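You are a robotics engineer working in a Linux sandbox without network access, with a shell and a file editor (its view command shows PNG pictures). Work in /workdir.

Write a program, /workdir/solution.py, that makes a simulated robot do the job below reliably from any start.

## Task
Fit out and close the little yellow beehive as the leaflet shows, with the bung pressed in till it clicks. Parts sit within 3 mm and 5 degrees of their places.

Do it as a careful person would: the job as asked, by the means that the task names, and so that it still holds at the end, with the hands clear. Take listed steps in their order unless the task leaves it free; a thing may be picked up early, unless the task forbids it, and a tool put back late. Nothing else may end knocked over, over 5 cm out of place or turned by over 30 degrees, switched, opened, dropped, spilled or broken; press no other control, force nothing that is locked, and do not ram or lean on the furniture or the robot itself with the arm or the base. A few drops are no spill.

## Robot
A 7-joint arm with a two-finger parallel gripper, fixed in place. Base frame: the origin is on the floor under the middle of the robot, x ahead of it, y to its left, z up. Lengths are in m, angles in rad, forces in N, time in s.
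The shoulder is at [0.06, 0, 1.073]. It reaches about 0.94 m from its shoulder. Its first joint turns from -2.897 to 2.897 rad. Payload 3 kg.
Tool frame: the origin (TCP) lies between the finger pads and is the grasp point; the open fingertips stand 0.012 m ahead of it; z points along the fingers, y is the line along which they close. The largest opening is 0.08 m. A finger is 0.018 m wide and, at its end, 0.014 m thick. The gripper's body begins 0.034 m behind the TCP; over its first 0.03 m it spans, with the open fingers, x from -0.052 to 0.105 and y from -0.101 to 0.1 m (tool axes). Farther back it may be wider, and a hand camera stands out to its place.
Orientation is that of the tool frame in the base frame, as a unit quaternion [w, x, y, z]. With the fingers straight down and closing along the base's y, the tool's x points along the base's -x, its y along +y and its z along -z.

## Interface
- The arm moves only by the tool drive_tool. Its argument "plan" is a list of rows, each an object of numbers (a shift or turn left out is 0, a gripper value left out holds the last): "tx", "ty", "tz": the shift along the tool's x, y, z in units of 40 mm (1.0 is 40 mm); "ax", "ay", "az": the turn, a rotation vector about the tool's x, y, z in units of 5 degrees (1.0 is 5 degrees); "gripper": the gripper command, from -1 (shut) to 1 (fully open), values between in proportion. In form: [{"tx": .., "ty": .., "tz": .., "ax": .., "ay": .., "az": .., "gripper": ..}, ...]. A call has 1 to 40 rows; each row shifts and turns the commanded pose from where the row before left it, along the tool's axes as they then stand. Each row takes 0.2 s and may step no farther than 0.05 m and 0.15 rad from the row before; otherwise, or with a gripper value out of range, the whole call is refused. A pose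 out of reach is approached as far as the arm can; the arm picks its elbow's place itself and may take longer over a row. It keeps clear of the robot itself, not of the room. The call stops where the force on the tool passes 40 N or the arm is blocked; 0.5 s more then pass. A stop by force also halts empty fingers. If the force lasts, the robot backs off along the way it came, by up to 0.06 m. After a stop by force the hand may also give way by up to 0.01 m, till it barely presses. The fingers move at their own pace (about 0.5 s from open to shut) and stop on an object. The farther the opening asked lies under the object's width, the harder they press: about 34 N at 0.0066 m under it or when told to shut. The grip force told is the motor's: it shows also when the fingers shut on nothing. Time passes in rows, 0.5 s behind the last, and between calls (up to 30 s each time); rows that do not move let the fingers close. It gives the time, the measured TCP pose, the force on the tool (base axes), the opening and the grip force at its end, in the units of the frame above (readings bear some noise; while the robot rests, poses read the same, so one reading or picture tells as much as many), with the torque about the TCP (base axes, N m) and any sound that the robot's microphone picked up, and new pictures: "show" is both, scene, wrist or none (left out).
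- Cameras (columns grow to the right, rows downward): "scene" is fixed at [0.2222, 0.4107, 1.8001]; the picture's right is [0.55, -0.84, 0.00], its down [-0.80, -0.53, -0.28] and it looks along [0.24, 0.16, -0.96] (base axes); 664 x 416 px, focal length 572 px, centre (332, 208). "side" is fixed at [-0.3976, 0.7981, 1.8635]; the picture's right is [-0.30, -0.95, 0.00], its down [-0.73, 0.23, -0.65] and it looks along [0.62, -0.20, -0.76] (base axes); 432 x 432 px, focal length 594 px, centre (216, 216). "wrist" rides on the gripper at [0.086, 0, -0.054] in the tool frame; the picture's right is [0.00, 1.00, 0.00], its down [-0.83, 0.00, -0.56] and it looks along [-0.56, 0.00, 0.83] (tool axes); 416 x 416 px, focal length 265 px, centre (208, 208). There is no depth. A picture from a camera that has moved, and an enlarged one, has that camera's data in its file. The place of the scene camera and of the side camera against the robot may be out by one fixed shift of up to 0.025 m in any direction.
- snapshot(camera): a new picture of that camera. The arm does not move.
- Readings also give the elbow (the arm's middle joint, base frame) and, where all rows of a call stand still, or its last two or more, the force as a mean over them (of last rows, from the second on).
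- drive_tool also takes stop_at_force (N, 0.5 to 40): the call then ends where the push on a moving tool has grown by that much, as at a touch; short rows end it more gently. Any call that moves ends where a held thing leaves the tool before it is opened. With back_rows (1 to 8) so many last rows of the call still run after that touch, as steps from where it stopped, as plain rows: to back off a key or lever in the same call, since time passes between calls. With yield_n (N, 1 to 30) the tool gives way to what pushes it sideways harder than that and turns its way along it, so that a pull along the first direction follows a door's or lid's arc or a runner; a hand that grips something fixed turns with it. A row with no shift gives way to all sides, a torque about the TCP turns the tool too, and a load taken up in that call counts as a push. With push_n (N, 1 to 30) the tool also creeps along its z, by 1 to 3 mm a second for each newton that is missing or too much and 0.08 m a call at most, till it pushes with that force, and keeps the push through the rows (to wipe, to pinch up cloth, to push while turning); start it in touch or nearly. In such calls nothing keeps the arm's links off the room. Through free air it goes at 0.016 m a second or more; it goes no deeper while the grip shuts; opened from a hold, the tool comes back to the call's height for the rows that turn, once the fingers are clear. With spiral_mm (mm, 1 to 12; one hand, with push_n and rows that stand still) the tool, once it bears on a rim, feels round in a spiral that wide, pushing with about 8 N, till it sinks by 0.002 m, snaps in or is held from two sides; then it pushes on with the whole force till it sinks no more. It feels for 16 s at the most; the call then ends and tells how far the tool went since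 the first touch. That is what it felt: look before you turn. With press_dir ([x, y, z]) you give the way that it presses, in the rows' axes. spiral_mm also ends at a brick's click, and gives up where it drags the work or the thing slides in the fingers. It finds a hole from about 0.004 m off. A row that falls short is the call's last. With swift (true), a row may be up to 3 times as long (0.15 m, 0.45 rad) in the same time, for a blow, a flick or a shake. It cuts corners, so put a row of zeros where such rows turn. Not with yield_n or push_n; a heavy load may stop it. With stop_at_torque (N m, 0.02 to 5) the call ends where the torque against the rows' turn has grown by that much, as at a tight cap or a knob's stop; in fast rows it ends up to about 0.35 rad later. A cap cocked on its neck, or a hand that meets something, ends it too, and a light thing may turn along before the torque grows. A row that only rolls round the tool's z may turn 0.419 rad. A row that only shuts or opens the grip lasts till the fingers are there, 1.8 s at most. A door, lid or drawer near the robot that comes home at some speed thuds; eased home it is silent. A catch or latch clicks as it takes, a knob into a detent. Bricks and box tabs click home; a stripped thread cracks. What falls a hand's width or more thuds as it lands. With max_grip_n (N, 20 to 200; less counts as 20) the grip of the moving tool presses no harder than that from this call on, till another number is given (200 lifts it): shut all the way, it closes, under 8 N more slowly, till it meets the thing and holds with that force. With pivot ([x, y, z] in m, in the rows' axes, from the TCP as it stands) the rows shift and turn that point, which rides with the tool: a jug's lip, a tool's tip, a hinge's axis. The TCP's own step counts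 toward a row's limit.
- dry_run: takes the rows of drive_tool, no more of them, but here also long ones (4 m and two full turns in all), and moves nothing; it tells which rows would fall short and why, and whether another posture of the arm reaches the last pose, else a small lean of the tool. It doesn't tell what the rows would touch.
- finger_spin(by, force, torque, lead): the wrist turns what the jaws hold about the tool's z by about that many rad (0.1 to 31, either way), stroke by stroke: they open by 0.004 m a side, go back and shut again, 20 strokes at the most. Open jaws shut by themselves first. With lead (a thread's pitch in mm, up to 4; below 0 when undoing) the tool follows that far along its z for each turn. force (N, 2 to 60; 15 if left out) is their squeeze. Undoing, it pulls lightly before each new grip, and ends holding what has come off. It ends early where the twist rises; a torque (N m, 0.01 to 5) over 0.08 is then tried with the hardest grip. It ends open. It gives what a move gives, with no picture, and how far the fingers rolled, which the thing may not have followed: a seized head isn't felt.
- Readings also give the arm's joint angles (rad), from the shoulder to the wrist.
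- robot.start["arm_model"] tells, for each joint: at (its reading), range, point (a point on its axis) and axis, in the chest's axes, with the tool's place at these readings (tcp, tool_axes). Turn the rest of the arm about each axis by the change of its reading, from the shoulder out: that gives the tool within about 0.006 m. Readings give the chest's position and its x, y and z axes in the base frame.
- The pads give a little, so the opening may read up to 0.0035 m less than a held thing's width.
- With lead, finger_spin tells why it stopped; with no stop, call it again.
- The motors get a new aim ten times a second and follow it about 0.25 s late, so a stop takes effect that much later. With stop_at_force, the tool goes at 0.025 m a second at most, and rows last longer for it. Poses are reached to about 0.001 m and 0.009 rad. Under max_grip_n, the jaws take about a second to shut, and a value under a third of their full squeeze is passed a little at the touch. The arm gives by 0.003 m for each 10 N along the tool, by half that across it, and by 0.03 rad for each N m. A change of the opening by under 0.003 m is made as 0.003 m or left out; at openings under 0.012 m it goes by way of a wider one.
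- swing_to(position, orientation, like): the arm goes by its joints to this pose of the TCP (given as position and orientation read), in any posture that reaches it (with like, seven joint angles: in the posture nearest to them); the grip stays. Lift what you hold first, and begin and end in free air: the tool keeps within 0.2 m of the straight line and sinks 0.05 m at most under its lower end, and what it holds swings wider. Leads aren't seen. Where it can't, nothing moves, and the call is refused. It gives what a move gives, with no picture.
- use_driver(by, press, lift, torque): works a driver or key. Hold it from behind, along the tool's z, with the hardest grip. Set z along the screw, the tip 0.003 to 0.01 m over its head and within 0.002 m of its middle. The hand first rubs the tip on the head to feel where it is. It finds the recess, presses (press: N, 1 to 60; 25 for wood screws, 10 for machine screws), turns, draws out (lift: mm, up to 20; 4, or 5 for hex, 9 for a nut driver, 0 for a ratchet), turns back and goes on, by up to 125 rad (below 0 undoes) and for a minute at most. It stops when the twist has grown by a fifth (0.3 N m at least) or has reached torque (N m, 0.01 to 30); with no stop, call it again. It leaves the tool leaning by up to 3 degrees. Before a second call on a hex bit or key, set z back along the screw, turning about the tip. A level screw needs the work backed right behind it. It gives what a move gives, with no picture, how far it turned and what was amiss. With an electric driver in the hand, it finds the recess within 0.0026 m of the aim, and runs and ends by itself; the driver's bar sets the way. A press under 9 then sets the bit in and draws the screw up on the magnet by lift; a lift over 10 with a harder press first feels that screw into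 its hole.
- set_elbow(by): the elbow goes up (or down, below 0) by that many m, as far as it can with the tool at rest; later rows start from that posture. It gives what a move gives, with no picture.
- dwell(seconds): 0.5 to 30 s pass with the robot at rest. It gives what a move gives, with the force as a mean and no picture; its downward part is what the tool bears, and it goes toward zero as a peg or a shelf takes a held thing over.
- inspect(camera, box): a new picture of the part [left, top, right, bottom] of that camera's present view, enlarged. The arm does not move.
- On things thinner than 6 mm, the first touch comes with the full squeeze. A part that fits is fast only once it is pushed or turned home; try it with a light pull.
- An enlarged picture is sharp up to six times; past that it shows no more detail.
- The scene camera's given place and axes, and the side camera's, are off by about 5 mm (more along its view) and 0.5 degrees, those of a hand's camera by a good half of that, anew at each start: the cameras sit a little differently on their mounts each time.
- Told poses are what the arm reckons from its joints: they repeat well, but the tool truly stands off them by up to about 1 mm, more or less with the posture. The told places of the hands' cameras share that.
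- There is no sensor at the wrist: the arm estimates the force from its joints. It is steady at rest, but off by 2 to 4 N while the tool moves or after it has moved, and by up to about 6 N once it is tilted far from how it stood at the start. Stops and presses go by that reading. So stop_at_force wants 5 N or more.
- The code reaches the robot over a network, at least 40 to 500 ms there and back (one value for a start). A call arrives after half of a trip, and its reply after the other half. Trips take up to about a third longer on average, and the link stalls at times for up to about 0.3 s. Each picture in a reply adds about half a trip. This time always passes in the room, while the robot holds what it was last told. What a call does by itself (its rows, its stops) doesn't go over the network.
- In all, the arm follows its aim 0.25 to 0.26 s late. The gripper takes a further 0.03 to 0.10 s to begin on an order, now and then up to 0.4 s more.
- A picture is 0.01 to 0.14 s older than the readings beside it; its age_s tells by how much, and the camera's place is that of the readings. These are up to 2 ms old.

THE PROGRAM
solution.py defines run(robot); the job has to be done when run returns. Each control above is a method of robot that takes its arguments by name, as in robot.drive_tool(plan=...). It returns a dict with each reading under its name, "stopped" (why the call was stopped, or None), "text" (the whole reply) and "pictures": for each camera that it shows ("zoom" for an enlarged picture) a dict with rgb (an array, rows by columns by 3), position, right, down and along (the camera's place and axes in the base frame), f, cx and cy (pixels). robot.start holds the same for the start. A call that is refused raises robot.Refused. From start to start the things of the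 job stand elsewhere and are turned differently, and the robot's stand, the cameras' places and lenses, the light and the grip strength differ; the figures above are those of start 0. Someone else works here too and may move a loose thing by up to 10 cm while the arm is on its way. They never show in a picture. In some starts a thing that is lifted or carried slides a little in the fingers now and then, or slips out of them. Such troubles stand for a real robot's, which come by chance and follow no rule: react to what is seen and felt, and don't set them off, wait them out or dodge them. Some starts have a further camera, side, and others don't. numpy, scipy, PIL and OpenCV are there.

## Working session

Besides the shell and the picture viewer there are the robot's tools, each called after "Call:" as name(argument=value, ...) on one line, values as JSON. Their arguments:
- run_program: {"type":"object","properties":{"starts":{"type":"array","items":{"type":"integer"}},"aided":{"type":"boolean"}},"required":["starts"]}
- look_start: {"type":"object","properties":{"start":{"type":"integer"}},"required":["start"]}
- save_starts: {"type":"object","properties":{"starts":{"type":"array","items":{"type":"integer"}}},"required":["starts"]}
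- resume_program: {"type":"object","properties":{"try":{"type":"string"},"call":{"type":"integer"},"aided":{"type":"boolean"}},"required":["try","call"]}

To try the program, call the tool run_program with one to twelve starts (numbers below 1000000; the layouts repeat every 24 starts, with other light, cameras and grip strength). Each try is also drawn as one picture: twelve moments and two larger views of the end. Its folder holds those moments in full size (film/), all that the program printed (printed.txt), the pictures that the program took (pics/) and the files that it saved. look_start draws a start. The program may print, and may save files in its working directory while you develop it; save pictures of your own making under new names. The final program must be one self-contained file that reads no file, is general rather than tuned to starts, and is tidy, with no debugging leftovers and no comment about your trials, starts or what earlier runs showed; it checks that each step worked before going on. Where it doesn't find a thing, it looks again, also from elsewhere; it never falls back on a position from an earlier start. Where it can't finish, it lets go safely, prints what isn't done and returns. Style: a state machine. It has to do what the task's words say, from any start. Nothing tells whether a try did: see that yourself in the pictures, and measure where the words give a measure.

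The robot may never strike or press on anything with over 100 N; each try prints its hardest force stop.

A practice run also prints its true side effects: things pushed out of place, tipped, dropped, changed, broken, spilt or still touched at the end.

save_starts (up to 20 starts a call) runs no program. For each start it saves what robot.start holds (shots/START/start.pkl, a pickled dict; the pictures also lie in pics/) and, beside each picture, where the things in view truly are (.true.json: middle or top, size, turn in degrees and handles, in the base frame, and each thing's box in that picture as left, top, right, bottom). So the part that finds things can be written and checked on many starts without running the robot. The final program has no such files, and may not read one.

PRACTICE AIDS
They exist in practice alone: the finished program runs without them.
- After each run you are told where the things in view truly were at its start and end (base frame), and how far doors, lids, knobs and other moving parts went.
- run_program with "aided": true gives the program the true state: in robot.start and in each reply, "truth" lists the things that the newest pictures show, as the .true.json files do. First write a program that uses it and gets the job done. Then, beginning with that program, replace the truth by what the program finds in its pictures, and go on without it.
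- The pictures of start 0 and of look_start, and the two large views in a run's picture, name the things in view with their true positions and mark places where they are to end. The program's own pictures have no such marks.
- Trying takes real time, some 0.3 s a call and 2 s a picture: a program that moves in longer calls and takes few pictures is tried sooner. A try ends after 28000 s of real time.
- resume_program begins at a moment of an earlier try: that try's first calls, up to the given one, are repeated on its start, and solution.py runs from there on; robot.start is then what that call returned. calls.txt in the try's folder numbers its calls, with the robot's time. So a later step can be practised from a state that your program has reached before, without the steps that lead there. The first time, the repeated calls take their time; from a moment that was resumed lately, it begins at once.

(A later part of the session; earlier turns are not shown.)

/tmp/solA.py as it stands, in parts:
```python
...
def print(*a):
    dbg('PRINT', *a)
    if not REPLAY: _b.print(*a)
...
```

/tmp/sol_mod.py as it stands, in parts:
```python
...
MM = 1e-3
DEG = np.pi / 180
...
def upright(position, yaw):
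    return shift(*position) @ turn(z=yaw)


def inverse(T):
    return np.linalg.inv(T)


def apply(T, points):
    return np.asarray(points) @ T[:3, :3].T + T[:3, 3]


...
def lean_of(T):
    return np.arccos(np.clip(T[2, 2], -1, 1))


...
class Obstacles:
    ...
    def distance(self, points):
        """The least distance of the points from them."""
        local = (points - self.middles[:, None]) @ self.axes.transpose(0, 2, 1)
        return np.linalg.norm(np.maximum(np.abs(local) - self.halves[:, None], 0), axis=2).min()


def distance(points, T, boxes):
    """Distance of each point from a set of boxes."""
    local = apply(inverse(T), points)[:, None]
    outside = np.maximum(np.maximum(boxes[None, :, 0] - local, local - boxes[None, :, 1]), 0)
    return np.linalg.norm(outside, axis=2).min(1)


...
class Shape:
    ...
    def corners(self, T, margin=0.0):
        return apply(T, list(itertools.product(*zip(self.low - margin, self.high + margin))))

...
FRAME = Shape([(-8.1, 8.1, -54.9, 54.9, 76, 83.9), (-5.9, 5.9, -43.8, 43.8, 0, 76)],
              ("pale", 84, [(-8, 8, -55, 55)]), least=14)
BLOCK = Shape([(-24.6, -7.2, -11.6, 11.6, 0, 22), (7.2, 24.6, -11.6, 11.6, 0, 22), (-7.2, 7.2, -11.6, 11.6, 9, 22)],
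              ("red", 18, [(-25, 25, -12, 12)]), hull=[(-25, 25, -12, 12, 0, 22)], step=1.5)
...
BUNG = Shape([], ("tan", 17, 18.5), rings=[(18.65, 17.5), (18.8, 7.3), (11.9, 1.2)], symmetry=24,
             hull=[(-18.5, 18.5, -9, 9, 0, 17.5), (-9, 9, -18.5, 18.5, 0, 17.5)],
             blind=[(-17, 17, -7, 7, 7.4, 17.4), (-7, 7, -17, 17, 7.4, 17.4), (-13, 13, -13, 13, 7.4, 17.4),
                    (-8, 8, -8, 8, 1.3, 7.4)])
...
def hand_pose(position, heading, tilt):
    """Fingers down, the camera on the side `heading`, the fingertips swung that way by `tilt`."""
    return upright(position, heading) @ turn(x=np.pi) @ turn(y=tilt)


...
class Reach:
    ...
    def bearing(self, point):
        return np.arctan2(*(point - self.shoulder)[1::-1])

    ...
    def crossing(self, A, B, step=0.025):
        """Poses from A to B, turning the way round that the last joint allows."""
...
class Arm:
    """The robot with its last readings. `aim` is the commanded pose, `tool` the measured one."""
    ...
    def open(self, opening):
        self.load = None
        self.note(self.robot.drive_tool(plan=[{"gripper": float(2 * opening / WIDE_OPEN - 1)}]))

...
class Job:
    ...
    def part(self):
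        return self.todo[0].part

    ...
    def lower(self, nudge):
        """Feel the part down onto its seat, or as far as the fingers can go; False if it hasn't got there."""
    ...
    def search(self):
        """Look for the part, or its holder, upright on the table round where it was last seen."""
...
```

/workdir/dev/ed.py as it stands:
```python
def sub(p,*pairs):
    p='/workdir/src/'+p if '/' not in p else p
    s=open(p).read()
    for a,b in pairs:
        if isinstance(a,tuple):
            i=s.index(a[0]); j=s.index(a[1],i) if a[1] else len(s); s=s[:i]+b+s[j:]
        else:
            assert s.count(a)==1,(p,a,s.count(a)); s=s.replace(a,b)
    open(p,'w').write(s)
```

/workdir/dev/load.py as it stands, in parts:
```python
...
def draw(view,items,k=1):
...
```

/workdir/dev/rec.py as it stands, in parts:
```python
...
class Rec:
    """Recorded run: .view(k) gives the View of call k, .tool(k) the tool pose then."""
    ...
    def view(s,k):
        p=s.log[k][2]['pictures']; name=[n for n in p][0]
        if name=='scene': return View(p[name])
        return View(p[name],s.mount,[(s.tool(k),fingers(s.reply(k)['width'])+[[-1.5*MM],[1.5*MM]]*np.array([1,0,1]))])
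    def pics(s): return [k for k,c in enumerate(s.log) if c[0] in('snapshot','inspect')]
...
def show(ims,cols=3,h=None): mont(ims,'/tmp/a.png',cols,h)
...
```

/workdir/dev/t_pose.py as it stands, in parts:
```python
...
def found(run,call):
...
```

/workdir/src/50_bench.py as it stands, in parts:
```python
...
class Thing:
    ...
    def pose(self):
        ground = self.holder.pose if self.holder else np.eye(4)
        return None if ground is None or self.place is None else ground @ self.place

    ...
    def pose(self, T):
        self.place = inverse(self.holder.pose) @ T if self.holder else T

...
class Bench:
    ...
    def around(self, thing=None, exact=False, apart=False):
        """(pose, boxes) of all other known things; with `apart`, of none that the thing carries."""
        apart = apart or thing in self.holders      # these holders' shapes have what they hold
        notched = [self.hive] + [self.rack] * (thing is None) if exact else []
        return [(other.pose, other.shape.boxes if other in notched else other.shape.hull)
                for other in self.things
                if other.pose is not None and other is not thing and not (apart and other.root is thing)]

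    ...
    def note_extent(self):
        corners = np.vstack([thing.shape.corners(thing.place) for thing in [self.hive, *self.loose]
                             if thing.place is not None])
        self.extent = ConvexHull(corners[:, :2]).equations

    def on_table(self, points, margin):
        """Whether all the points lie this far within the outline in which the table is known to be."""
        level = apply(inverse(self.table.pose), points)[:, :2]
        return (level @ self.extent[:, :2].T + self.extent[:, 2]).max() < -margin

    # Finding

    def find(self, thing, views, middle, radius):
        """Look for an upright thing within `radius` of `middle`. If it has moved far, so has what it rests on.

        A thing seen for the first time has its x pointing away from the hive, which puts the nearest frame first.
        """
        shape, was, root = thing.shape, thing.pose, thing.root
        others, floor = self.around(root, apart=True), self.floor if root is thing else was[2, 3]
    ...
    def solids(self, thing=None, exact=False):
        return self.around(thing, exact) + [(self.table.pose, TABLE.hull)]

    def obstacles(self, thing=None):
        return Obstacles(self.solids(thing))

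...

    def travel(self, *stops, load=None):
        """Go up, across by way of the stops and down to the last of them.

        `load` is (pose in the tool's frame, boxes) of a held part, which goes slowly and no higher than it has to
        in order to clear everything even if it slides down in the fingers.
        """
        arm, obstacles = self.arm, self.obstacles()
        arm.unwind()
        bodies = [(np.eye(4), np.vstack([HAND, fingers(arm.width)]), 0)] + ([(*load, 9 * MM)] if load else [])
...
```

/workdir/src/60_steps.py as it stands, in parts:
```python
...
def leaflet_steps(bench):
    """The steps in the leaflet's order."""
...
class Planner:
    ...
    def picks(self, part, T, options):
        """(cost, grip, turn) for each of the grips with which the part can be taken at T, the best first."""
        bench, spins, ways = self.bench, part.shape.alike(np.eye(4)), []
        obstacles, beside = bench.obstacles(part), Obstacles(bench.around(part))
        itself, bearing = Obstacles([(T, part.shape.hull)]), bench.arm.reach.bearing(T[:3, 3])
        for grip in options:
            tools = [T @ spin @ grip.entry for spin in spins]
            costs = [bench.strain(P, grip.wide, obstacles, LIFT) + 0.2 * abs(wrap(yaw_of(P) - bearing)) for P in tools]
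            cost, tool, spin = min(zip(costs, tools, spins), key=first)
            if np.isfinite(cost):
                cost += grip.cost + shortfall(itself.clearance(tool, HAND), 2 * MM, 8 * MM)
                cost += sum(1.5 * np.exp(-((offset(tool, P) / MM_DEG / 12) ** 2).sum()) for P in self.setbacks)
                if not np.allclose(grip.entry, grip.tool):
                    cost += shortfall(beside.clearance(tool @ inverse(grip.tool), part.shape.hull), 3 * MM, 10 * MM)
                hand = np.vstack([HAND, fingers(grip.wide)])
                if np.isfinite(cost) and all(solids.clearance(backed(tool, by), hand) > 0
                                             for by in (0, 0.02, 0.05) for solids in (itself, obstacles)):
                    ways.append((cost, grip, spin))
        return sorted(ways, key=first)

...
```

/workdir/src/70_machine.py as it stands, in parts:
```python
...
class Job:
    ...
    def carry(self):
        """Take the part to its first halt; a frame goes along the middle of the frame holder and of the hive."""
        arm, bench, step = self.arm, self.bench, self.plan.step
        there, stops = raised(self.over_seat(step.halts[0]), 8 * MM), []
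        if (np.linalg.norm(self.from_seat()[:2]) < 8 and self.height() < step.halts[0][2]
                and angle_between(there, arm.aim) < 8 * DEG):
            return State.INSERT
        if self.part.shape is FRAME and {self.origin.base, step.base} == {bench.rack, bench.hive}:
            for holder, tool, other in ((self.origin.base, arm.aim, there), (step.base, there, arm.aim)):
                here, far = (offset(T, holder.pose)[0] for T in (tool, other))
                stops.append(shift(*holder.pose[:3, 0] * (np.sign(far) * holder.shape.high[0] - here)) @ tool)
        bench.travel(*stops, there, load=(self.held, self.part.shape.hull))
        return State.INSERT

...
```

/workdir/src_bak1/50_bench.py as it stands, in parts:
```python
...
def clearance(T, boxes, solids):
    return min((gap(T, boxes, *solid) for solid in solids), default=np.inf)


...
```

```bash
cd /workdir/dev; ./rng 064_start145 28 300 170 | grep -v "follow\|travel" | head -120; grep -h -A3 "== INSERT queen" ../runs/064*/log.txt | grep -i "held"
```

```text
[29] far queen excluder 1.000 [-0.4 0 0 0 -2.5 0 ] 0.610
[42] shut 4.200 [-0.1 0.55 0.33 0.18 0.04 -0.2 ] [-1.5 0.7 -0.6]
[49] held 0.979 [0 -0.1 0.2 0.1 -0.3 -0.2]
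[59] mouth True [-0.4 -0.5 93.7 -0.2 0.1 0.1]
[61] down False [ 0.2 -0.3 -0.4 -0.2 0.1 0.1] [-2.4 1.5 0.7]
[65] CHECK queen excluder 0.766 [-0.6 1.1 0 0 -0.1 0.1] rival 0.971 [-1.1 0.2 3.2 0.2 -0.7 0.2]
[67] CHECK queen excluder 0.873 [-0.3 0.9 0 -0.1 -0.3 0.2] rival 0.912 [-0.3 2.4 1.4 0.7 -0.8 0.7]
[67] == GLANCE feeder
[73] == CHOOSE feeder
[73] plan 0.429 [-0.8 0 82.1] tilt 8 entry [0. 0 0. 0 0. 0.] drop 0.000
[76] find hive body False 0.560
[76] find entrance block False 0.560
[89] shut 12.000 [ 0.22 0.35 0.38 0.12 0.04 -0.25] [-1.1 2. 0.2]
[96] held 0.852 [-0.2 -0.1 -0.7 0 -0.5 -0.1]
[96] adjust hive body 0.908 [ 0.2 -0.3 0.1 0 0 0 ]
[111] mouth True [0.3 0.2 3.5 0.2 0.2 0.1]
[112] down False [-0.3 -0.1 -0.1 0 0.2 0 ] [-0.7 2.2 -1.8]
[117] CHECK feeder 0.572 [-0.1 -0.2 0 0 0 0.1] rival 0.620 [-1. 0 3.4 0.1 -0.4 0.4]
[119] CHECK feeder 0.657 [ 0 -0.4 -0.2 -0.1 0.1 0.2] rival 0.642 [-0.5 0.1 -0.5 0.5 0.6 0.2]
[119] == GLANCE comb frame 1
[125] == CHOOSE comb frame 1
[125] plan 2.225 [0 -0.4 90.6] tilt 4 entry [ 0 0 0 0 0 0.] drop 0.014
[127] find excluder holder False 0.560
[127] find entrance block False 0.560
[127] find bung False 0.560
[141] shut 15.000 [-0.16 -0.31 0.04 -0.09 -0.02 0.09] [-1. 1.6 -2.1]
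[144] STOP stopped in row 15: the held thing left the tool; the commanded pose is now the measured one [0.4227, 0.5032, 0.9553] [-2.3, 2.7, 0.3]
[144] SLIPPED [107. 0 125.]
[144] == SLIPPED comb frame 1
[145] == RECOVER comb frame 1
[152] HUNT comb frame 1 [[[-0.71119, -0.703, 0.00264, 0.42276], [0.703, -0.71119, -0.0001, 0.50351], [0.00195, 0.00178, 1.0, 0.8647]], [[-0.71041, -0.70379, 0.00147, 0.55
[158] cand 0.889 0.672 0.2056 0.272 0.070 [0.362 0.516 0.802] 86
[158] cand 0.568 0.385 0.09955 0.279 0.000 [0.362 0.515 0.801] 95
[158] cand 0.047 0.269 0.0759 0.341 0.400 [0.358 0.514 0.788] 20
[158] cand 0.103 0.449 0.0969 0.188 0.500 [0.36 0.517 0.803] 161
[158] cand 0.011 0.260 0.05756 0.312 0.400 [0.363 0.516 0.802] 20
[158] cand 0.031 0.310 0.06696 0.183 0.400 [0.354 0.496 0.784] 11
[158] cand 0.191 0.196 -0.03967 0.116 0.000 [0.361 0.515 0.802] 90
[158] cand 0.125 0.158 -0.05933 0.090 0.000 [0.362 0.514 0.801] 90
[158] cand -0.069 0.166 -0.04446 0.146 0.234 [0.358 0.515 0.788] 0
[158] cand -0.197 0.221 -0.03604 0.107 0.414 [0.36 0.516 0.805] 180
[158] cand -0.030 0.162 -0.05515 0.150 0.182 [0.362 0.516 0.801] 1
[158] cand -0.221 0.164 -0.0357 0.168 0.400 [0.352 0.497 0.784] 0
[158] cand 0.162 0.110 -0.0567 0.361 0.000 [0.343 0.503 0.819] 92
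[158] cand -0.177 0.150 -0.0419 0.381 0.400 [0.351 0.507 0.814] 87
[158] cand -0.227 0.154 -0.05133 0.236 0.400 [0.346 0.504 0.82 ] 89
[158] cand -0.242 0.172 -0.0487 0.118 0.400 [0.348 0.504 0.797] 3
[158] cand -0.263 0.113 -0.0523 0.254 0.400 [0.347 0.506 0.816] 90
[158] cand -0.192 0.152 -0.0217 0.259 0.400 [0.35 0.504 0.81 ] 91
[158] cand 0.169 0.113 -0.054 0.366 0.000 [0.346 0.504 0.822] 90
[158] cand 0.169 0.103 -0.03864 0.356 0.002 [0.349 0.501 0.807] 90
[158] cand 0.318 0.199 -0.03754 0.022 -0.150 [0.344 0.507 0.797] 0
[158] cand -0.193 0.224 -0.02608 0.033 0.400 [0.343 0.507 0.789] 0
[158] singly 0.672 [0.6180857353500097, 0.6713261902965951, 0.8689406101700519]
[158] FOUND! 0.672 0.272 [121.3 13.9 59. 35.5 88.5 78.1] middle [0.3624 0.5164 0.8017] lean 85.688
[158] == CHOOSE comb frame 1
[158] plan 7.640 [ 6.9 -58. 80. ] tilt 41 entry [ 0 0. 0 0. 0 0.] drop 0.000 STAGING [ 32. 0 109. 0 -90. 0.] lean 90.120
[160] find bung False 0.560
[173] shut 0.000 [ 0.12 -0.15 0.2 -0.11 0.23 0.04] [-1.9 1.1 -4.2]
[175] == CHOOSE comb frame 1
[175] plan 8.090 [ 6.9 -58. 80. ] tilt -41 entry [0. 0 0. 0 0. 0.] drop 0.000 STAGING [ 32. 0 109. 0 -90. 0.] lean 90.120
[178] find excluder holder False 0.560
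[178] find bung False 0.560
[180] far comb frame 1 0.501 [ 9.6 3.6 3.7 0.8 -2.4 0.2] 0.331
[180] == SEARCH comb frame 1
[180] == RECOVER comb frame 1
[187] HUNT comb frame 1 [[[0.30196, 0.02592, -0.95297, 0.40278], [0.89868, 0.32583, 0.29362, 0.50383], [0.31812, -0.94507, 0.07509, 0.79836]], [[-0.71119, -0.703, 0.00264
[191] adjust hive body 0.924 [-0.3 -0.8 0.3 -0.1 0 0. ]
[193] cand 0.770 0.800 0.2294 0.171 0.310 [0.367 0.523 0.797] 79
[193] cand 0.251 0.490 0.10657 0.180 0.400 [0.367 0.523 0.796] 19
[193] cand 0.174 0.529 0.10614 0.132 0.500 [0.368 0.523 0.799] 163
[193] cand 0.151 0.315 0.0373 0.380 0.316 [0.341 0.499 0.825] 96
[193] cand 0.124 0.340 0.0611 0.292 0.364 [0.341 0.503 0.812] 96
[193] cand 0.262 0.403 0.0671 0.204 0.269 [0.367 0.523 0.797] 102
[193] cand -0.147 0.190 -0.01715 0.113 0.353 [0.367 0.522 0.797] 90
[193] cand -0.254 0.158 -0.04822 0.122 0.400 [0.368 0.522 0.795] 0
[193] cand -0.295 0.218 -0.02261 0.031 0.500 [0.367 0.524 0.798] 179
[193] cand 0.041 0.229 0.004387 0.363 0.302 [0.341 0.498 0.826] 90
[193] cand 0.061 0.202 -0.02768 0.345 0.217 [0.342 0.504 0.811] 90
[193] cand 0.285 0.264 -0.02074 0.142 0.000 [0.367 0.522 0.799] 90
[193] cand 0.123 0.129 -0.05038 0.150 0.000 [0.363 0.516 0.801] 90
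[193] cand -0.150 0.187 -0.03668 0.333 0.400 [0.338 0.509 0.808] 92
[193] cand -0.243 0.105 -0.05096 0.343 0.400 [0.348 0.51 0.813] 87
[193] cand -0.220 0.138 -0.05838 0.334 0.400 [0.349 0.512 0.817] 91
[193] cand -0.147 0.180 -0.0081 0.272 0.400 [0.346 0.51 0.808] 89
[193] cand -0.205 0.144 -0.04916 0.334 0.400 [0.354 0.503 0.826] 90
[193] cand -0.177 0.167 -0.04498 0.338 0.400 [0.351 0.51 0.808] 91
[193] cand -0.214 0.124 -0.04828 0.366 0.400 [0.355 0.511 0.827] 90
[193] cand -0.220 0.126 -0.04437 0.325 0.400 [0.353 0.506 0.809] 90
[193] cand 0.123 0.129 -0.05038 0.150 0.000 [0.363 0.516 0.801] 90
[193] cand 0.378 0.257 -0.03967 0.036 -0.150 [0.344 0.507 0.797] 0
[193] cand -0.218 0.181 -0.0391 0.135 0.400 [0.363 0.516 0.795] 90
[193] cand -0.360 0.168 -0.0829 -0.150 0.400 [0.423 0.503 0.864] 0
[193] cand -0.190 0.220 -0.02084 0.037 0.400 [0.344 0.506 0.789] 0
[193] singly 0.800 [0.746198090932665, 0.7938645818258703, 0.8460714684327447]
[193] FOUND! 0.800 0.171 [118.6 28.4 49.7 71. 51.7 81.7] middle [0.3669 0.5231 0.7973] lean 78.559
[193] == CHOOSE comb frame 1
[193] == MAKE_ROOM comb frame 1
[193] CLEARING! frame holder [-502. 21. 21. 0 0 -0.]
[193] == GLANCE frame holder
[200] == CHOOSE frame holder
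[200] plan 0.388 [-0.4 54. 92.6] tilt 4 entry [ 0 0. 0 0 0 -0.] drop 0.000
[202] find hive body False 0.560
[213] shut 12.000 [-0.25 0.03 0.08 -0.22 -0.12 -0.04] [-2.6 0.9 -1.7]
[219] held 0.626 [ 1.1 0 -0.5 0 0.1 -0.2]
[219] adjust crown board 0.000 [ 0 0 0 0 0 -0.]
[225] mouth True [-0.2 0.2 9.8 0 0.1 -0.1]
[226] down False [ 0.5 -0.1 1. -0.2 0 -0.1] [-3.6 3.9 -1.3]
[230] adjust crown board 0.796 [-0.4 0.5 0 0 0. 0 ]
[230] CHECK frame holder 0.756 [ 0.8 -0.6 0.2 -0.1 -0.1 0.1] rival 0.891 [-0.1 -0.2 0.9 0.1 0 0.1]
[230] == GLANCE comb frame 1
[237] == CHOOSE comb frame 1
[237] plan 5.228 [0 2.4 92.6] tilt 52 entry [0 0 0 0 0 0.] drop 0.014
[240] find entrance block False 0.560
[240] find bung False 0.560
[242] far comb frame 1 0.239 [-14.1 2.4 -4.7 1.4 5.8 -1.2] 0.000
[242] == SEARCH comb frame 1
[242] == RECOVER comb frame 1
[249] HUNT comb frame 1 [[[0.70266, -0.30385, -0.64338, 0.39391], [0.6732, -0.00883, 0.73941, 0.49211], [-0.23035, -0.95268, 0.19835, 0.78893]], [[-0.71001, -0.70419, 0.0
[256] cand 0.204 0.182 0.05768 -0.119 0.000 [0.356 0.521 0.798] 74
[49] held 0.979 [-0.  -0.1  0.2  0.1 -0.3 -0.2]
[48] held 0.995 [ 0.  -0.1 -0.  -0.1  0.1  0.1]
[44] held 1.000 [-0.  -0.2  0.2 -0.  -0.3 -0.1]
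[45] held 1.000 [-0.  -0.   0.  -0.1 -0.  -0.1]
[43] held 0.987 [ 0.  -0.2  0.2 -0.  -0.  -0.2]
[48] held 0.945 [ 0.2 -0.1  0.1 -0.1  0.2  0.1]
[63] held 0.969 [-0.7  0.1 -1.2 -0.   0.4  0.2]
[47] HELD1 1.000 [-1.1  0.1  1.6 -0.2 -0.2  0.1]
[44] held 0.976 [-0.2  0.2 -0.4 -0.1 -0.1  0.1]
```

View /workdir/runs/064_start145/film.png

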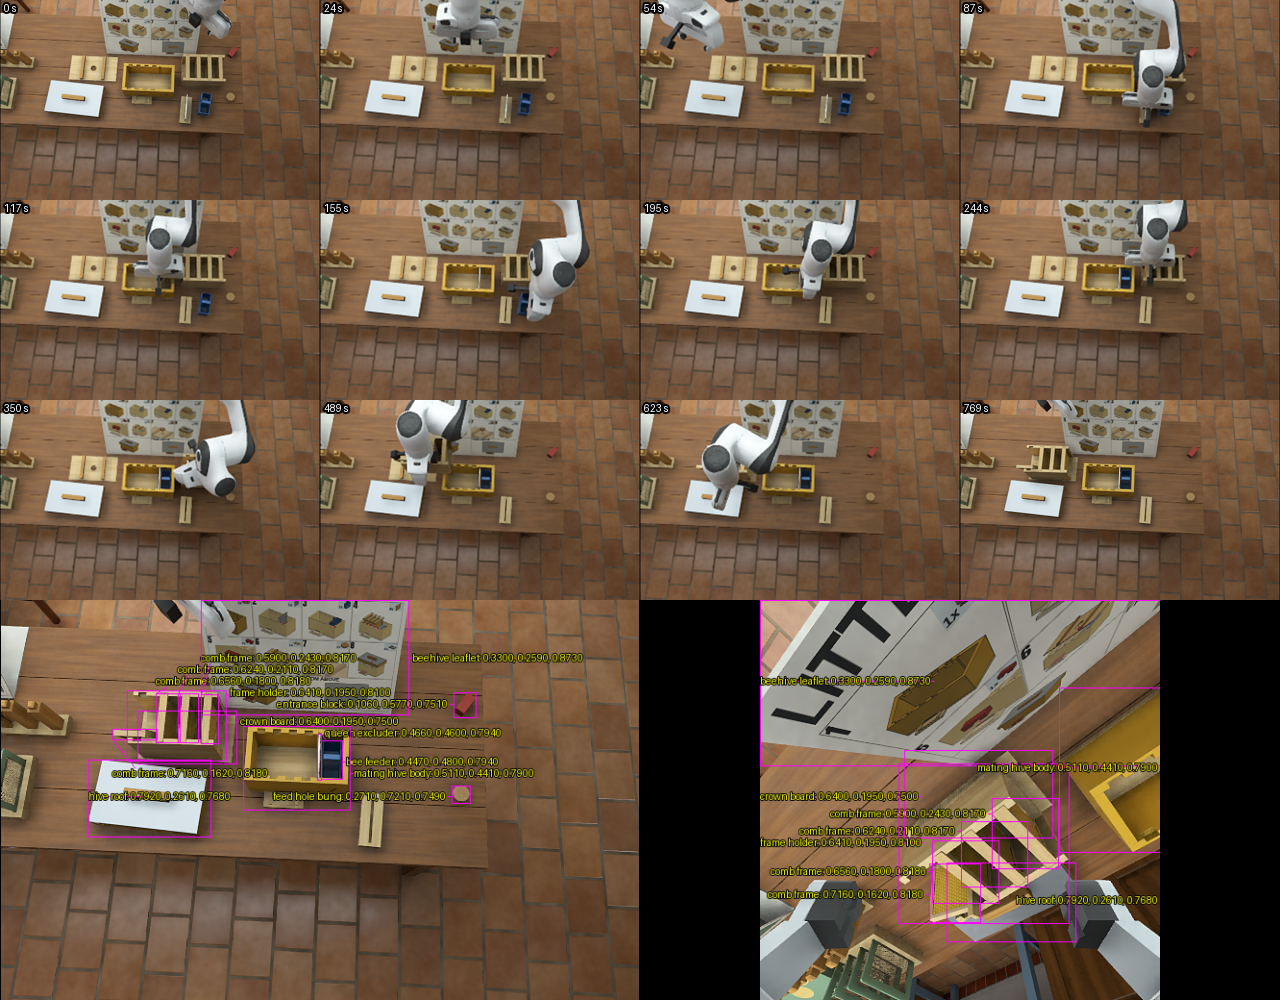

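```bash
cd /workdir/dev; ./rng 064_start145 158 182 170 | grep -v "cand"; cat > /tmp/x.py <<'E'
from t_pose import *
r=Rec('064_start145'); b,p,step=found('064_start145',158); T=step.part.pose
ks=[k for k in r.pics() if 152<k<182]
print(ks)
show([draw(r.view(k),[(FRAME,T,b.around(step.part))],2) for k in ks],4,390)
E
PYTHONPATH=.:$PYTHONPATH python /tmp/x.py
```

```text
[158] follow frame holder 0.735 [-2. 0.3 -0.1 0 0 0.1] seen 0.623
[158] singly 0.672 [0.6180857353500097, 0.6713261902965951, 0.8689406101700519]
[158] FOUND! 0.672 0.272 [121.3 13.9 59. 35.5 88.5 78.1] middle [0.3624 0.5164 0.8017] lean 85.688
[158] == CHOOSE comb frame 1
[158] plan 7.640 [ 6.9 -58. 80. ] tilt 41 entry [ 0 0. 0 0. 0 0.] drop 0.000 STAGING [ 32. 0 109. 0 -90. 0.] lean 90.120
[160] find bung False 0.560
[162] follow comb frame 1 0.961 [-0.3 0.1 -0.3 0 0.1 0 ] seen 0.925
[164] follow comb frame 1 0.977 [ 0.1 0 -0.2 0 0 0 ] seen 0.883
[173] shut 0.000 [ 0.12 -0.15 0.2 -0.11 0.23 0.04] [-1.9 1.1 -4.2]
[175] == CHOOSE comb frame 1
[175] plan 8.090 [ 6.9 -58. 80. ] tilt -41 entry [0. 0 0. 0 0. 0.] drop 0.000 STAGING [ 32. 0 109. 0 -90. 0.] lean 90.120
[178] find excluder holder False 0.560
[178] find bung False 0.560
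[180] far comb frame 1 0.501 [ 9.6 3.6 3.7 0.8 -2.4 0.2] 0.331
[180] follow comb frame 1 0.501 [ 9.6 3.6 3.7 0.8 -2.4 0.2] seen 0.950
[180] == SEARCH comb frame 1
[180] == RECOVER comb frame 1

[154, 156, 158, 160, 162, 164, 178, 180]
```

View /tmp/a.png

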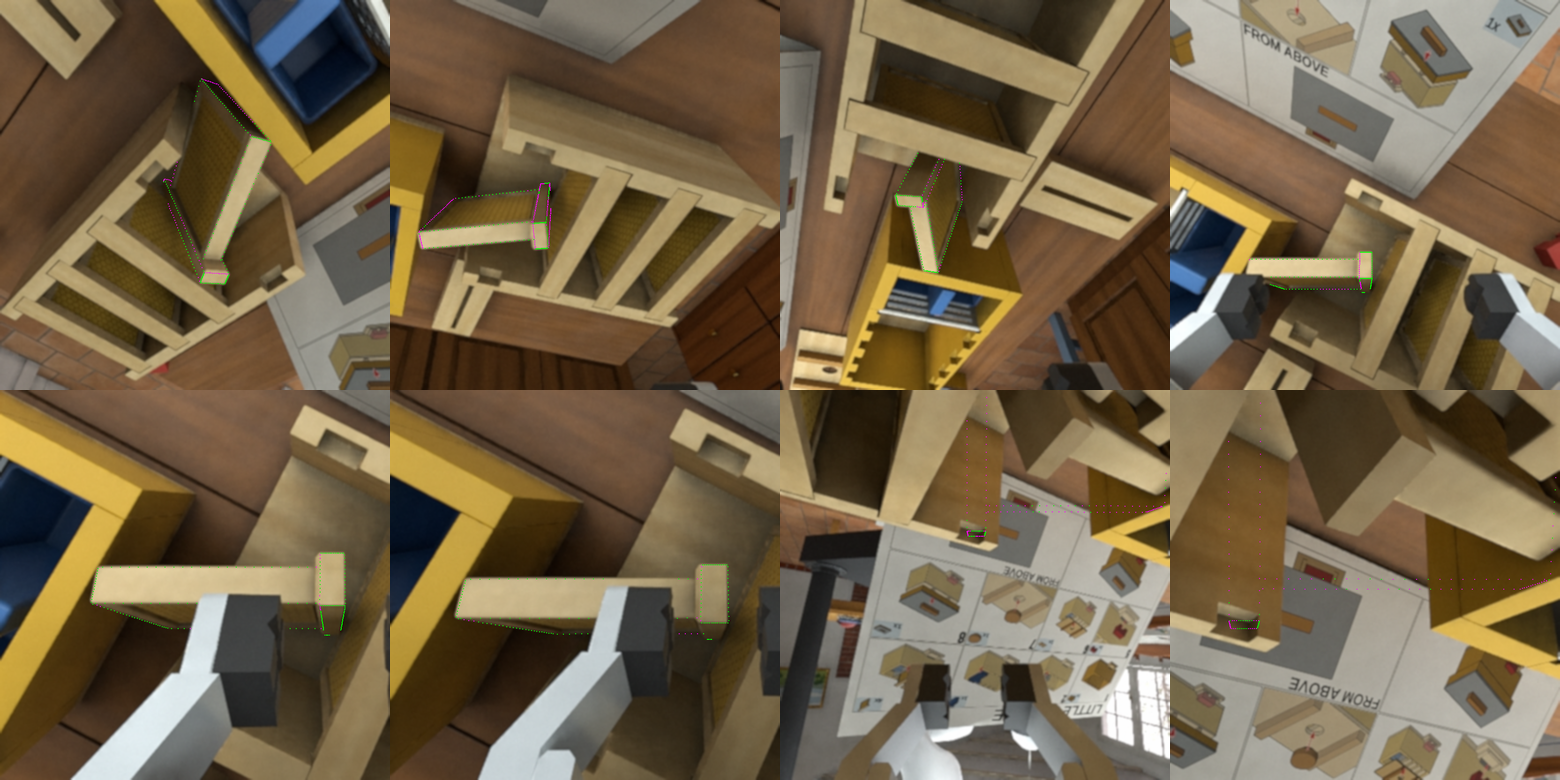

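```bash
cd /workdir/dev; cat > slips.py <<'E'
import glob,re,sys,os
n=0
for d in sorted(glob.glob('/workdir/runs/0*_start*')):
    if int(os.path.basename(d)[:3])<int(sys.argv[1]) or not os.path.exists(d+'/log.txt'): continue
    L=open(d+'/log.txt').read().split('\n')
    if not any('CALIBRATE' in l for l in L): continue
    n+=1
    for i,l in enumerate(L):
        if '] SLIPPED' in l:
            name=L[i+1].split('SLIPPED')[-1].strip(); ev=[]
            for m in L[i+2:]:
                if 'FOUND!' in m: v=re.search(r'\[([^\]]*)\] middle.*lean (\S+)',m[6:]); ev.append('F(%s|%.0f)'%(','.join('%.0f'%float(x) for x in v[1].split()[:3]),float(v[2])))
                for k in ('STAGING','SHOVE','CLEARING','== PUT_BACK','== GIVE_UP'):
                    if k in m: ev.append(k.strip('= ').lower())
                if '] SLIPPED' in m: ev.append('again'); break
                if '== GLANCE' in m and name not in m and 'holder' not in m or '== FINISH' in m: break
            print(os.path.basename(d),name,re.sub(r'\s+',' ',l.split('SLIPPED')[1]),' '.join(ev)[:150])
print(n,'runs')
E
python slips.py 39
```

```text
039_start73 entrance block  [250. 91. 128.] F(313,74,22|90) clearing staging F(300,75,2|6) F(-444,-75,35|86) F(-159,119,62|88) F(-412,-220,3|17) F(295,78,24|90) F(182,243,2|1) F(306,66,23|91) F(
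039_start77 feeder  [199. -97. 69.] F(306,-114,22|90) give_up
039_start78 comb frame 4  [117. 11. 125.] F(311,57,18|0) F(130,10,0|0) shove F(121,51,0|0)
039_start78 entrance block  [247. 97. 26.] F(260,95,-0|0)
039_start78 bung  [ 46. -25. 145.] F(48,-20,120|2)
039_start78 roof  [-27. -11. 145.] F(-32,25,122|1) F(-245,-79,70|83) F(437,-17,71|85) F(-176,62,143|93) F(-305,-63,74|82) F(463,7,136|89) F(-245,58,116|94) F(-318,-100,70|70) F(309,15,8
039_start79 comb frame 2  [138. 23. 125.] F(136,23,0|0) shove F(136,45,0|0)
039_start79 entrance block  [-26. -78. 121.] F(-28,-79,14|3)
039_start79 crown board  [-146. 37. 123.] F(-162,28,63|35)
039_start79 bung  [ 307. -113. 61.] F(310,-116,-1|1)
039_start80 feeder  [ 92. 5. 122.] F(62,7,131|113) give_up
039_start81 queen excluder  [46. 1. 29.] F(267,-70,45|102) F(46,0,9|0)
039_start81 feeder  [ 51. -43. 128.] F(35,11,56|90) staging F(73,-122,-0|0)
039_start81 entrance block  [284. -47. 19.] F(285,-47,-0|0) staging
039_start81 bung  [ 284. -102. 53.] F(295,-116,-0|3)
039_start81 roof  [-73. -33. 145.] F(-242,-147,18|13) F(433,106,76|93) F(286,271,7|1) F(-240,-79,71|86) F(-130,262,60|34) give_up
039_start82 comb frame 2  [117. 13. 126.] F(117,19,1|0) shove
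039_start82 entrance block  [104. -29. 127.] F(228,-71,12|89) F(59,-24,100|89) F(204,-91,27|94) F(202,-74,40|90) F(77,-34,112|89) F(239,-83,0|4) F(235,-62,-1|18) F(58,-23,100|89) F(204,-91,31|95)
039_start87 comb frame 2  [223. 63. 102.] F(223,63,16|0)
039_start87 comb frame 4  [22. -2. 79.] F(377,-18,54|89) F(22,0,16|0)
039_start87 crown board  [-229. 46. 122.] F(-229,45,-0|0)
039_start87 bung  [132. 26. 129.] F(133,59,17|179) give_up
040_start101 comb frame 1  [185. 63. 36.] 
040_start101 entrance block  [283. 89. 47.] F(239,128,12|89) staging F(311,11,12|91) staging F(254,46,0|0)
040_start101 crown board  [-90. 19. 128.] F(-170,34,60|33)
040_start99 comb frame 3  [275. 53. 36.] 
040_start99 roof  [-245. -90. 124.] F(-248,-91,-1|1)
041_start102 comb frame 1  [169. 59. 36.] 
041_start102 entrance block  [245. 88. 25.] F(-166,-46,49|31) F(266,98,-0|0)
041_start103 comb frame 2  [224. 48. 95.] F(230,49,15|1)
041_start105 comb frame 1  [175. 71. 35.] again
041_start105 comb frame 1  [ 46. 1. 126.] F(65,2,99|0)
042_start102 roof  [-249. -106. 56.] F(-247,-109,-1|0)
042_start103 entrance block  [ 12. -91. 105.] F(20,-154,22|180) staging F(272,-161,12|90) staging F(59,-159,-1|1) staging again
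042_start103 entrance block  [ -17. -105. 85.] F(1,-140,12|90) staging F(257,-106,-1|1)
042_start109 comb frame 1  [ -9. -1. 121.] F(5,-1,26|0)
053_start117 comb frame 1  [158. 54. 83.] F(157,55,16|0)
053_start118 queen excluder  [ 62. -10. 127.] F(74,25,151|138)
053_start118 roof  [-278. -92. 87.] F(-286,-99,1|0)
053_start119 comb frame 4  [23. -1. 67.] F(348,81,22|91) F(22,-1,16|0)
057_start123 crown board  [-248. 113. 119.] F(-258,116,1|0)
057_start124 comb frame 2  [196. 55. 72.] F(195,55,16|0)
057_start137 comb frame 4  [119. 12. 125.] F(131,50,0|0)
057_start138 comb frame 1  [161. 59. 36.] 
057_start138 bung  [ 152. -127. 102.] F(263,-188,27|81) F(292,-179,14|55) F(305,-219,30|107) F(275,-235,16|56) F(281,-195,18|55) F(275,-213,22|101) F(-201,-96,57|72) F(-202,-126,54|88) F(-
057_start142 crown board  [-300. 60. 25.] 
060_start126 crown board  [-256. 49. 105.] F(-248,47,0|0)
060_start127 comb frame 1  [-80. 1. 112.] F(-80,0,16|0)
060_start128 crown board  [-267. 62. 82.] F(-278,39,-0|0)
061_start134 feeder  [ 296. -107. 27.] F(311,-85,21|81) clearing staging F(253,36,-0|1)
061_start134 bung  [269. -0. 123.] F(304,-47,-0|1) clearing
061_start136 feeder  [304. -87. 32.] F(301,-89,-0|0)
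061_start143 comb frame 3  [288. 45. 115.] F(288,44,16|0)
064_start145 comb frame 1  [107. 0. 125.] F(121,14,59|86) staging staging F(119,28,50|79) clearing F(129,38,51|87) F(-143,-92,86|171) F(-279,-247,22|82) F(-84,248,100|156) give_up
69 runs
```

```bash
cd /workdir/dev; sed -n 100,163p ../src/10_geometry.py; cat t_mix.py; grep -n "on_table" ../src/*
```

```text
def boxes_mm(*spans):
    """Boxes from rows of (x0, x1, y0, y1, z0, z1) in mm."""
    spans = np.sort(np.array(spans, float).reshape(-1, 3, 2), axis=2)
    return spans.transpose(0, 2, 1) * MM


def entering(starts, rays, boxes):
    """After how many of its lengths each ray meets the first of the boxes (infinite if it meets none)."""
    rays = np.where(np.abs(rays) < 1e-9, 1e-9, rays)[..., None, :]
    low = (boxes[:, 0] + 2e-5 - starts[..., None, :]) / rays
    high = (boxes[:, 1] - 2e-5 - starts[..., None, :]) / rays
    enter, leave = np.minimum(low, high).max(-1), np.maximum(low, high).min(-1)
    return np.where((enter < leave) & (leave > 0), enter, np.inf).min(-1)


def cast(starts, rays, solids):
    """The same for a list of (pose, boxes)."""
    return np.min([entering(apply(inverse(T), starts), rays @ T[:3, :3], boxes) for T, boxes in solids], axis=0)


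def hidden(points, eye, boxes):
    """Which points have one of the boxes between them and the eye."""
    return entering(points, eye - points, boxes) < 1


def lowest(T, boxes):
    middles, halves = apply(T, boxes.mean(1)), (boxes[:, 1] - boxes[:, 0]) / 2
    return (middles[:, 2] - halves @ np.abs(T[2, :3])).min()


class Obstacles:
    """A list of (pose, boxes), laid out for measuring the room that is left beside them."""

    def __init__(self, solids):
        self.axes = np.concatenate([np.tile(T[:3, :3].T, (len(boxes), 1, 1)) for T, boxes in solids])
        self.middles = np.concatenate([apply(T, boxes.mean(1)) for T, boxes in solids])
        self.halves = np.concatenate([boxes[:, 1] - boxes[:, 0] for _, boxes in solids]) / 2

    def clearance(self, T, boxes):
        """The least distance of boxes at T from them, by separating axes (below 0: they overlap)."""
        theirs, middles = self.axes @ T[:3, :3], (self.middles - T[:3, 3]) @ T[:3, :3]
        ours = np.broadcast_to(np.eye(3), theirs.shape)
        axes = np.hstack([ours, theirs, np.cross(ours[:, :, None], theirs[:, None]).reshape(-1, 9, 3)])
        length = np.linalg.norm(axes, axis=2, keepdims=True)
        axes = np.where(length > 1e-3, axes / np.maximum(length, 1e-3), (1, 0, 0))
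        apart = (np.abs(axes @ boxes.mean(1).T - axes @ middles[..., None])
                 - np.abs(axes) @ (boxes[:, 1] - boxes[:, 0]).T / 2
                 - np.abs(axes @ theirs.transpose(0, 2, 1)) @ self.halves[..., None])
        return apart.max(1).min()

    def distance(self, points):
        """The least distance of the points from them."""
        local = (points - self.middles[:, None]) @ self.axes.transpose(0, 2, 1)
        return np.linalg.norm(np.maximum(np.abs(local) - self.halves[:, None], 0), axis=2).min()


def distance(points, T, boxes):
    """Distance of each point from a set of boxes."""
    local = apply(inverse(T), points)[:, None]
    outside = np.maximum(np.maximum(boxes[None, :, 0] - local, local - boxes[None, :, 1]), 0)
    return np.linalg.norm(outside, axis=2).min(1)


# t_mix.py SEED COUNT : plan whole jobs for kits of one layout seen from the stand of another
from t_pose import *
import os
VERBOSE[0]=False
if not os.path.exists('lay.pkl'):
    L={}
    for d in sorted(glob.glob('/workdir/runs/04[012]_*')+glob.glob('/workdir/runs/05[13]_*')):
        n=int(re.search(r'start(\d+)',d)[1])%24; k=int(re.search(r'\[(\d+)\] STATE',open(d+'/log.txt').read())[1])
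        b=bench_at(os.path.basename(d),k); L[n]=(b.table.pose,{t.name:t.place for t in b.things})
    pickle.dump(L,open('lay.pkl','wb'))
L=pickle.load(open('lay.pkl','rb'))
class R: start=pickle.load(open('/workdir/shots/0/start.pkl','rb'))
def mk(i,j,seed):
    b=Bench(Arm(R)); b.table.pose=L[i][0]; rng=np.random.default_rng(seed)
    for t in b.things: t.place=L[j][1][t.name]
    for t in (b.block,b.feeder,b.bung):
        for _ in range(30):
            T=t.pose@shift(*rng.normal(size=2)*0.012)@turn(z=rng.uniform(0,6.3))
            if Obstacles(b.around(t)).clearance(T,t.shape.hull)>0.015: t.pose=T; break
    b.note_extent(); return b
def far(b): return max(np.linalg.norm((t.pose[:3,3]-b.arm.reach.shoulder)[:2]) for t in b.things if t is not b.leaflet)
def job(b):
    todo=leaflet_steps(b); P=Planner(b,todo); out=[]; n=0
    while todo:
        st=todo[0]; n+=1
        if st.again: todo.pop(0); continue
        if n>7: return out+['LOOP '+st.part.name]
        pl=P.plan(st); nm=st.part.name.split()[-1][:4]
        if pl:
            if pl.cost>4 or pl.step is not st: out.append('%s%s %.1f'%(nm,'' if pl.step is st else '>',pl.cost))
            b.lodge(st.part,pl.step.base,pl.step.seat)
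            if pl.step is st: todo.pop(0); n=0 if not st.aside else n
            continue
        s=st.part.holder not in b.holders and P.shove(st.part)
        if s: out.append('shove '+nm); st.part.pose=s[2]; continue
        c=not st.aside and P.clearing(st)
        if not c: return out+['STUCK '+st.part.name]
        out.append('clear '+c.part.name)
        if c.part in b.holders and strayed(c.part.shape,c.goal,c.part.pose)>0.038: todo.insert(1,P.set_down(c.part,c.part.pose))
        todo.insert(0,c)
    return out
if __name__=='__main__':
    rng=np.random.default_rng(int(sys.argv[1])); k=0
    while k<int(sys.argv[2]):
        i,j,s=rng.integers(24),rng.integers(24),rng.integers(1000); b=mk(i,j,s)
        if far(b)>0.86: continue
        k+=1; t=time.time(); print(i,j,s,'far %.2f'%far(b),job(b),round(time.time()-t),flush=True)
../src/35_lost.py:116:        spots = np.array([spot for spot in sky[::4, ::4].reshape(-1, 3) if bench.on_table(spot[None], -0.1)])
../src/50_bench.py:79:    def on_table(self, points, margin):
../src/60_steps.py:207:            if bench.on_table(apply(way, core), 25 * MM):
../src/60_steps.py:330:                          and bench.on_table(apply(T, shape.middle)[None] + d * length, 10 * MM)]
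```

```bash
cd /workdir/dev; sed -n 110,120p ../src/35_lost.py; python - <<'E'
from ed import sub
sub('35_lost.py',('if bench.on_table(spot[None], -0.1)])','if bench.inset(spot) > -0.1])'))
sub('60_steps.py',('bench.on_table(apply(way, core), 25 * MM)','bench.inset(apply(way, core)).min() > 25 * MM'),
('bench.on_table(apply(T, shape.middle)[None] + d * length, 10 * MM)','bench.inset(apply(T, shape.middle) + d * length) > 10 * MM'),
('''        for grip in options:
            tools = [T @ spin''','''        least = 1.8 * MM if lean_of(T) > 20 * DEG else 0      # a part on its side may topple at a touch
        for grip in options:
            tools = [T @ spin'''),
('''all(solids.clearance(backed(tool, by), hand) > 0
                                             for by in (0, 0.02, 0.05) for solids in (itself, obstacles)):''',
'''all(itself.clearance(P, hand) > least and obstacles.clearance(P, hand) > 0
                                             for P in (backed(tool, by) for by in (0, 0.02, 0.05))):'''))
sub('50_bench.py',(('    def on_table(','    # Finding'),'''    def inset(self, points):
        """How far each point lies within the outline in which the table is known to be."""
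        level = apply(inverse(self.table.pose), points)[..., :2]
        return -(level @ self.extent[:, :2].T + self.extent[:, 2]).max(-1)

'''),
('    def travel(self','''    def detour(self, A, B):
        """Up to two stops between two poses of the tool that keep a small part over the open table.

        Should it fall, it then falls neither far nor into a nook that the hand can't get into.
        """
        grid = apply(self.table.pose, [(x, y, 0) for x, y in itertools.product(np.arange(-0.6, 0.6, 0.035), repeat=2)])
        spots = np.vstack([A[:3, 3], B[:3, 3], grid[self.inset(grid) > 0]]) * [1, 1, 0] + [0, 0, self.floor]
        legs, lengths = np.linspace(spots[:, None], spots, 12), np.linalg.norm(spots[:, None] - spots, axis=2)
        risks = np.interp(self.inset(legs), (0, 0.05), (3, 1))
        for thing, weight in ((self.hive, 4), (self.rack, 8), (self.leaflet, 8)):
            if thing.pose is not None:
                near = distance(legs.reshape(-1, 3), thing.pose, np.array([[thing.shape.low, thing.shape.high]]))
                risks += np.interp(near, (0.02, 0.07), (weight, 0)).reshape(risks.shape)
        costs = risks.mean(0) * lengths + 0.1 * (lengths > 0)
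        route = np.unravel_index((costs[0, :, None] + costs + costs[1]).argmin(), costs.shape)
        reach, stops = self.arm.reach, []
        for spot in spots[[k for k in dict.fromkeys(route) if k > 1]]:
            T = min(reach.crossing(A, B, 9 * MM), key=lambda T: np.linalg.norm((T[:3, 3] - spot)[:2]))
            stops.append(upright(spot, reach.bearing(spot) - reach.bearing(T[:3, 3])) @ pose(T[:3, :3], (0, 0, 0)))
        return stops

    def travel(self'''))
sub('70_machine.py',('''        bench.travel(*stops, there, load''','''        elif self.part.shape in (BLOCK, BUNG):
            stops = bench.detour(arm.aim, there)
        bench.travel(*stops, there, load'''))
E
cat > /tmp/x.py <<'E'
from t_mix import *
ims=[]
for n in range(24):
    b=Bench(Arm(R)); b.table.pose=L[n][0]
    for t in b.things: t.place=L[n][1][t.name]
    b.leaflet.place=L[n][1]['leaflet']; b.note_extent(); st=leaflet_steps(b)
    im=np.full((250,560,3),255,np.uint8)
    px=lambda p:tuple(np.int32(apply(inverse(b.table.pose),p)[:2]*[500,-500]+[280,125]).tolist())
    for t in b.things:
        c=t.shape.corners(t.pose); h=cv2.convexHull(np.array([px(p) for p in c])); cv2.polylines(im,[h],True,(120,120,120))
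    for part,goal,col in ((b.block,st[6].goal,(255,0,0)),(b.bung,b.hive.pose,(0,0,255))):
        t0=time.time()
        A,B=(hand_pose(T[:3,3]+[0,0,0.1],b.arm.reach.bearing(T[:3,3]),0) for T in (part.pose,goal))
        P=[A,*b.detour(A,B),B]; cv2.polylines(im,[np.array([px(T[:3,3]) for T in P])],False,col,2)
    cv2.putText(im,str(n),(5,20),0,0.7,(0,0,0)); ims.append(im)
print(time.time()-t0)
cv2.imwrite('/tmp/a.png',np.vstack([np.hstack(ims[k:k+3]) for k in range(0,24,3)])[...,::-1])
E
PYTHONPATH=.:$PYTHONPATH python /tmp/x.py
```

```text
        self.corner = bench.table.pose[:2, 3] - self.SPAN
        line = np.arange(self.CELL / 2, 2 * self.SPAN, self.CELL)
        sky = np.dstack([*np.meshgrid(self.corner[0] + line, self.corner[1] + line), np.full((len(line),) * 2, 3.0)])
        solids = [solid for solid in bench.solids(exact=True) if solid[1] is not LEAFLET.hull]
        ground = np.float32([3 - cast(row, np.array([0, 0, -1.0]), solids) for row in sky])
        self.low, self.high = (morph(ground, np.ones((3, 3))) for morph in (cv2.erode, cv2.dilate))
        spots = np.array([spot for spot in sky[::4, ::4].reshape(-1, 3) if bench.on_table(spot[None], -0.1)])
        self.places = np.array([spots * [1, 1, 0] + [0, 0, bench.floor + z] for z in np.arange(0.005, 0.16, 0.01)])
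        self.expected = expected + [max((raised(T, -fall) for fall in np.arange(0, 0.2, 3 * MM)), key=self.rate)
                                    for T in expected]
        self.seats = expected
0.22475886344909668
```

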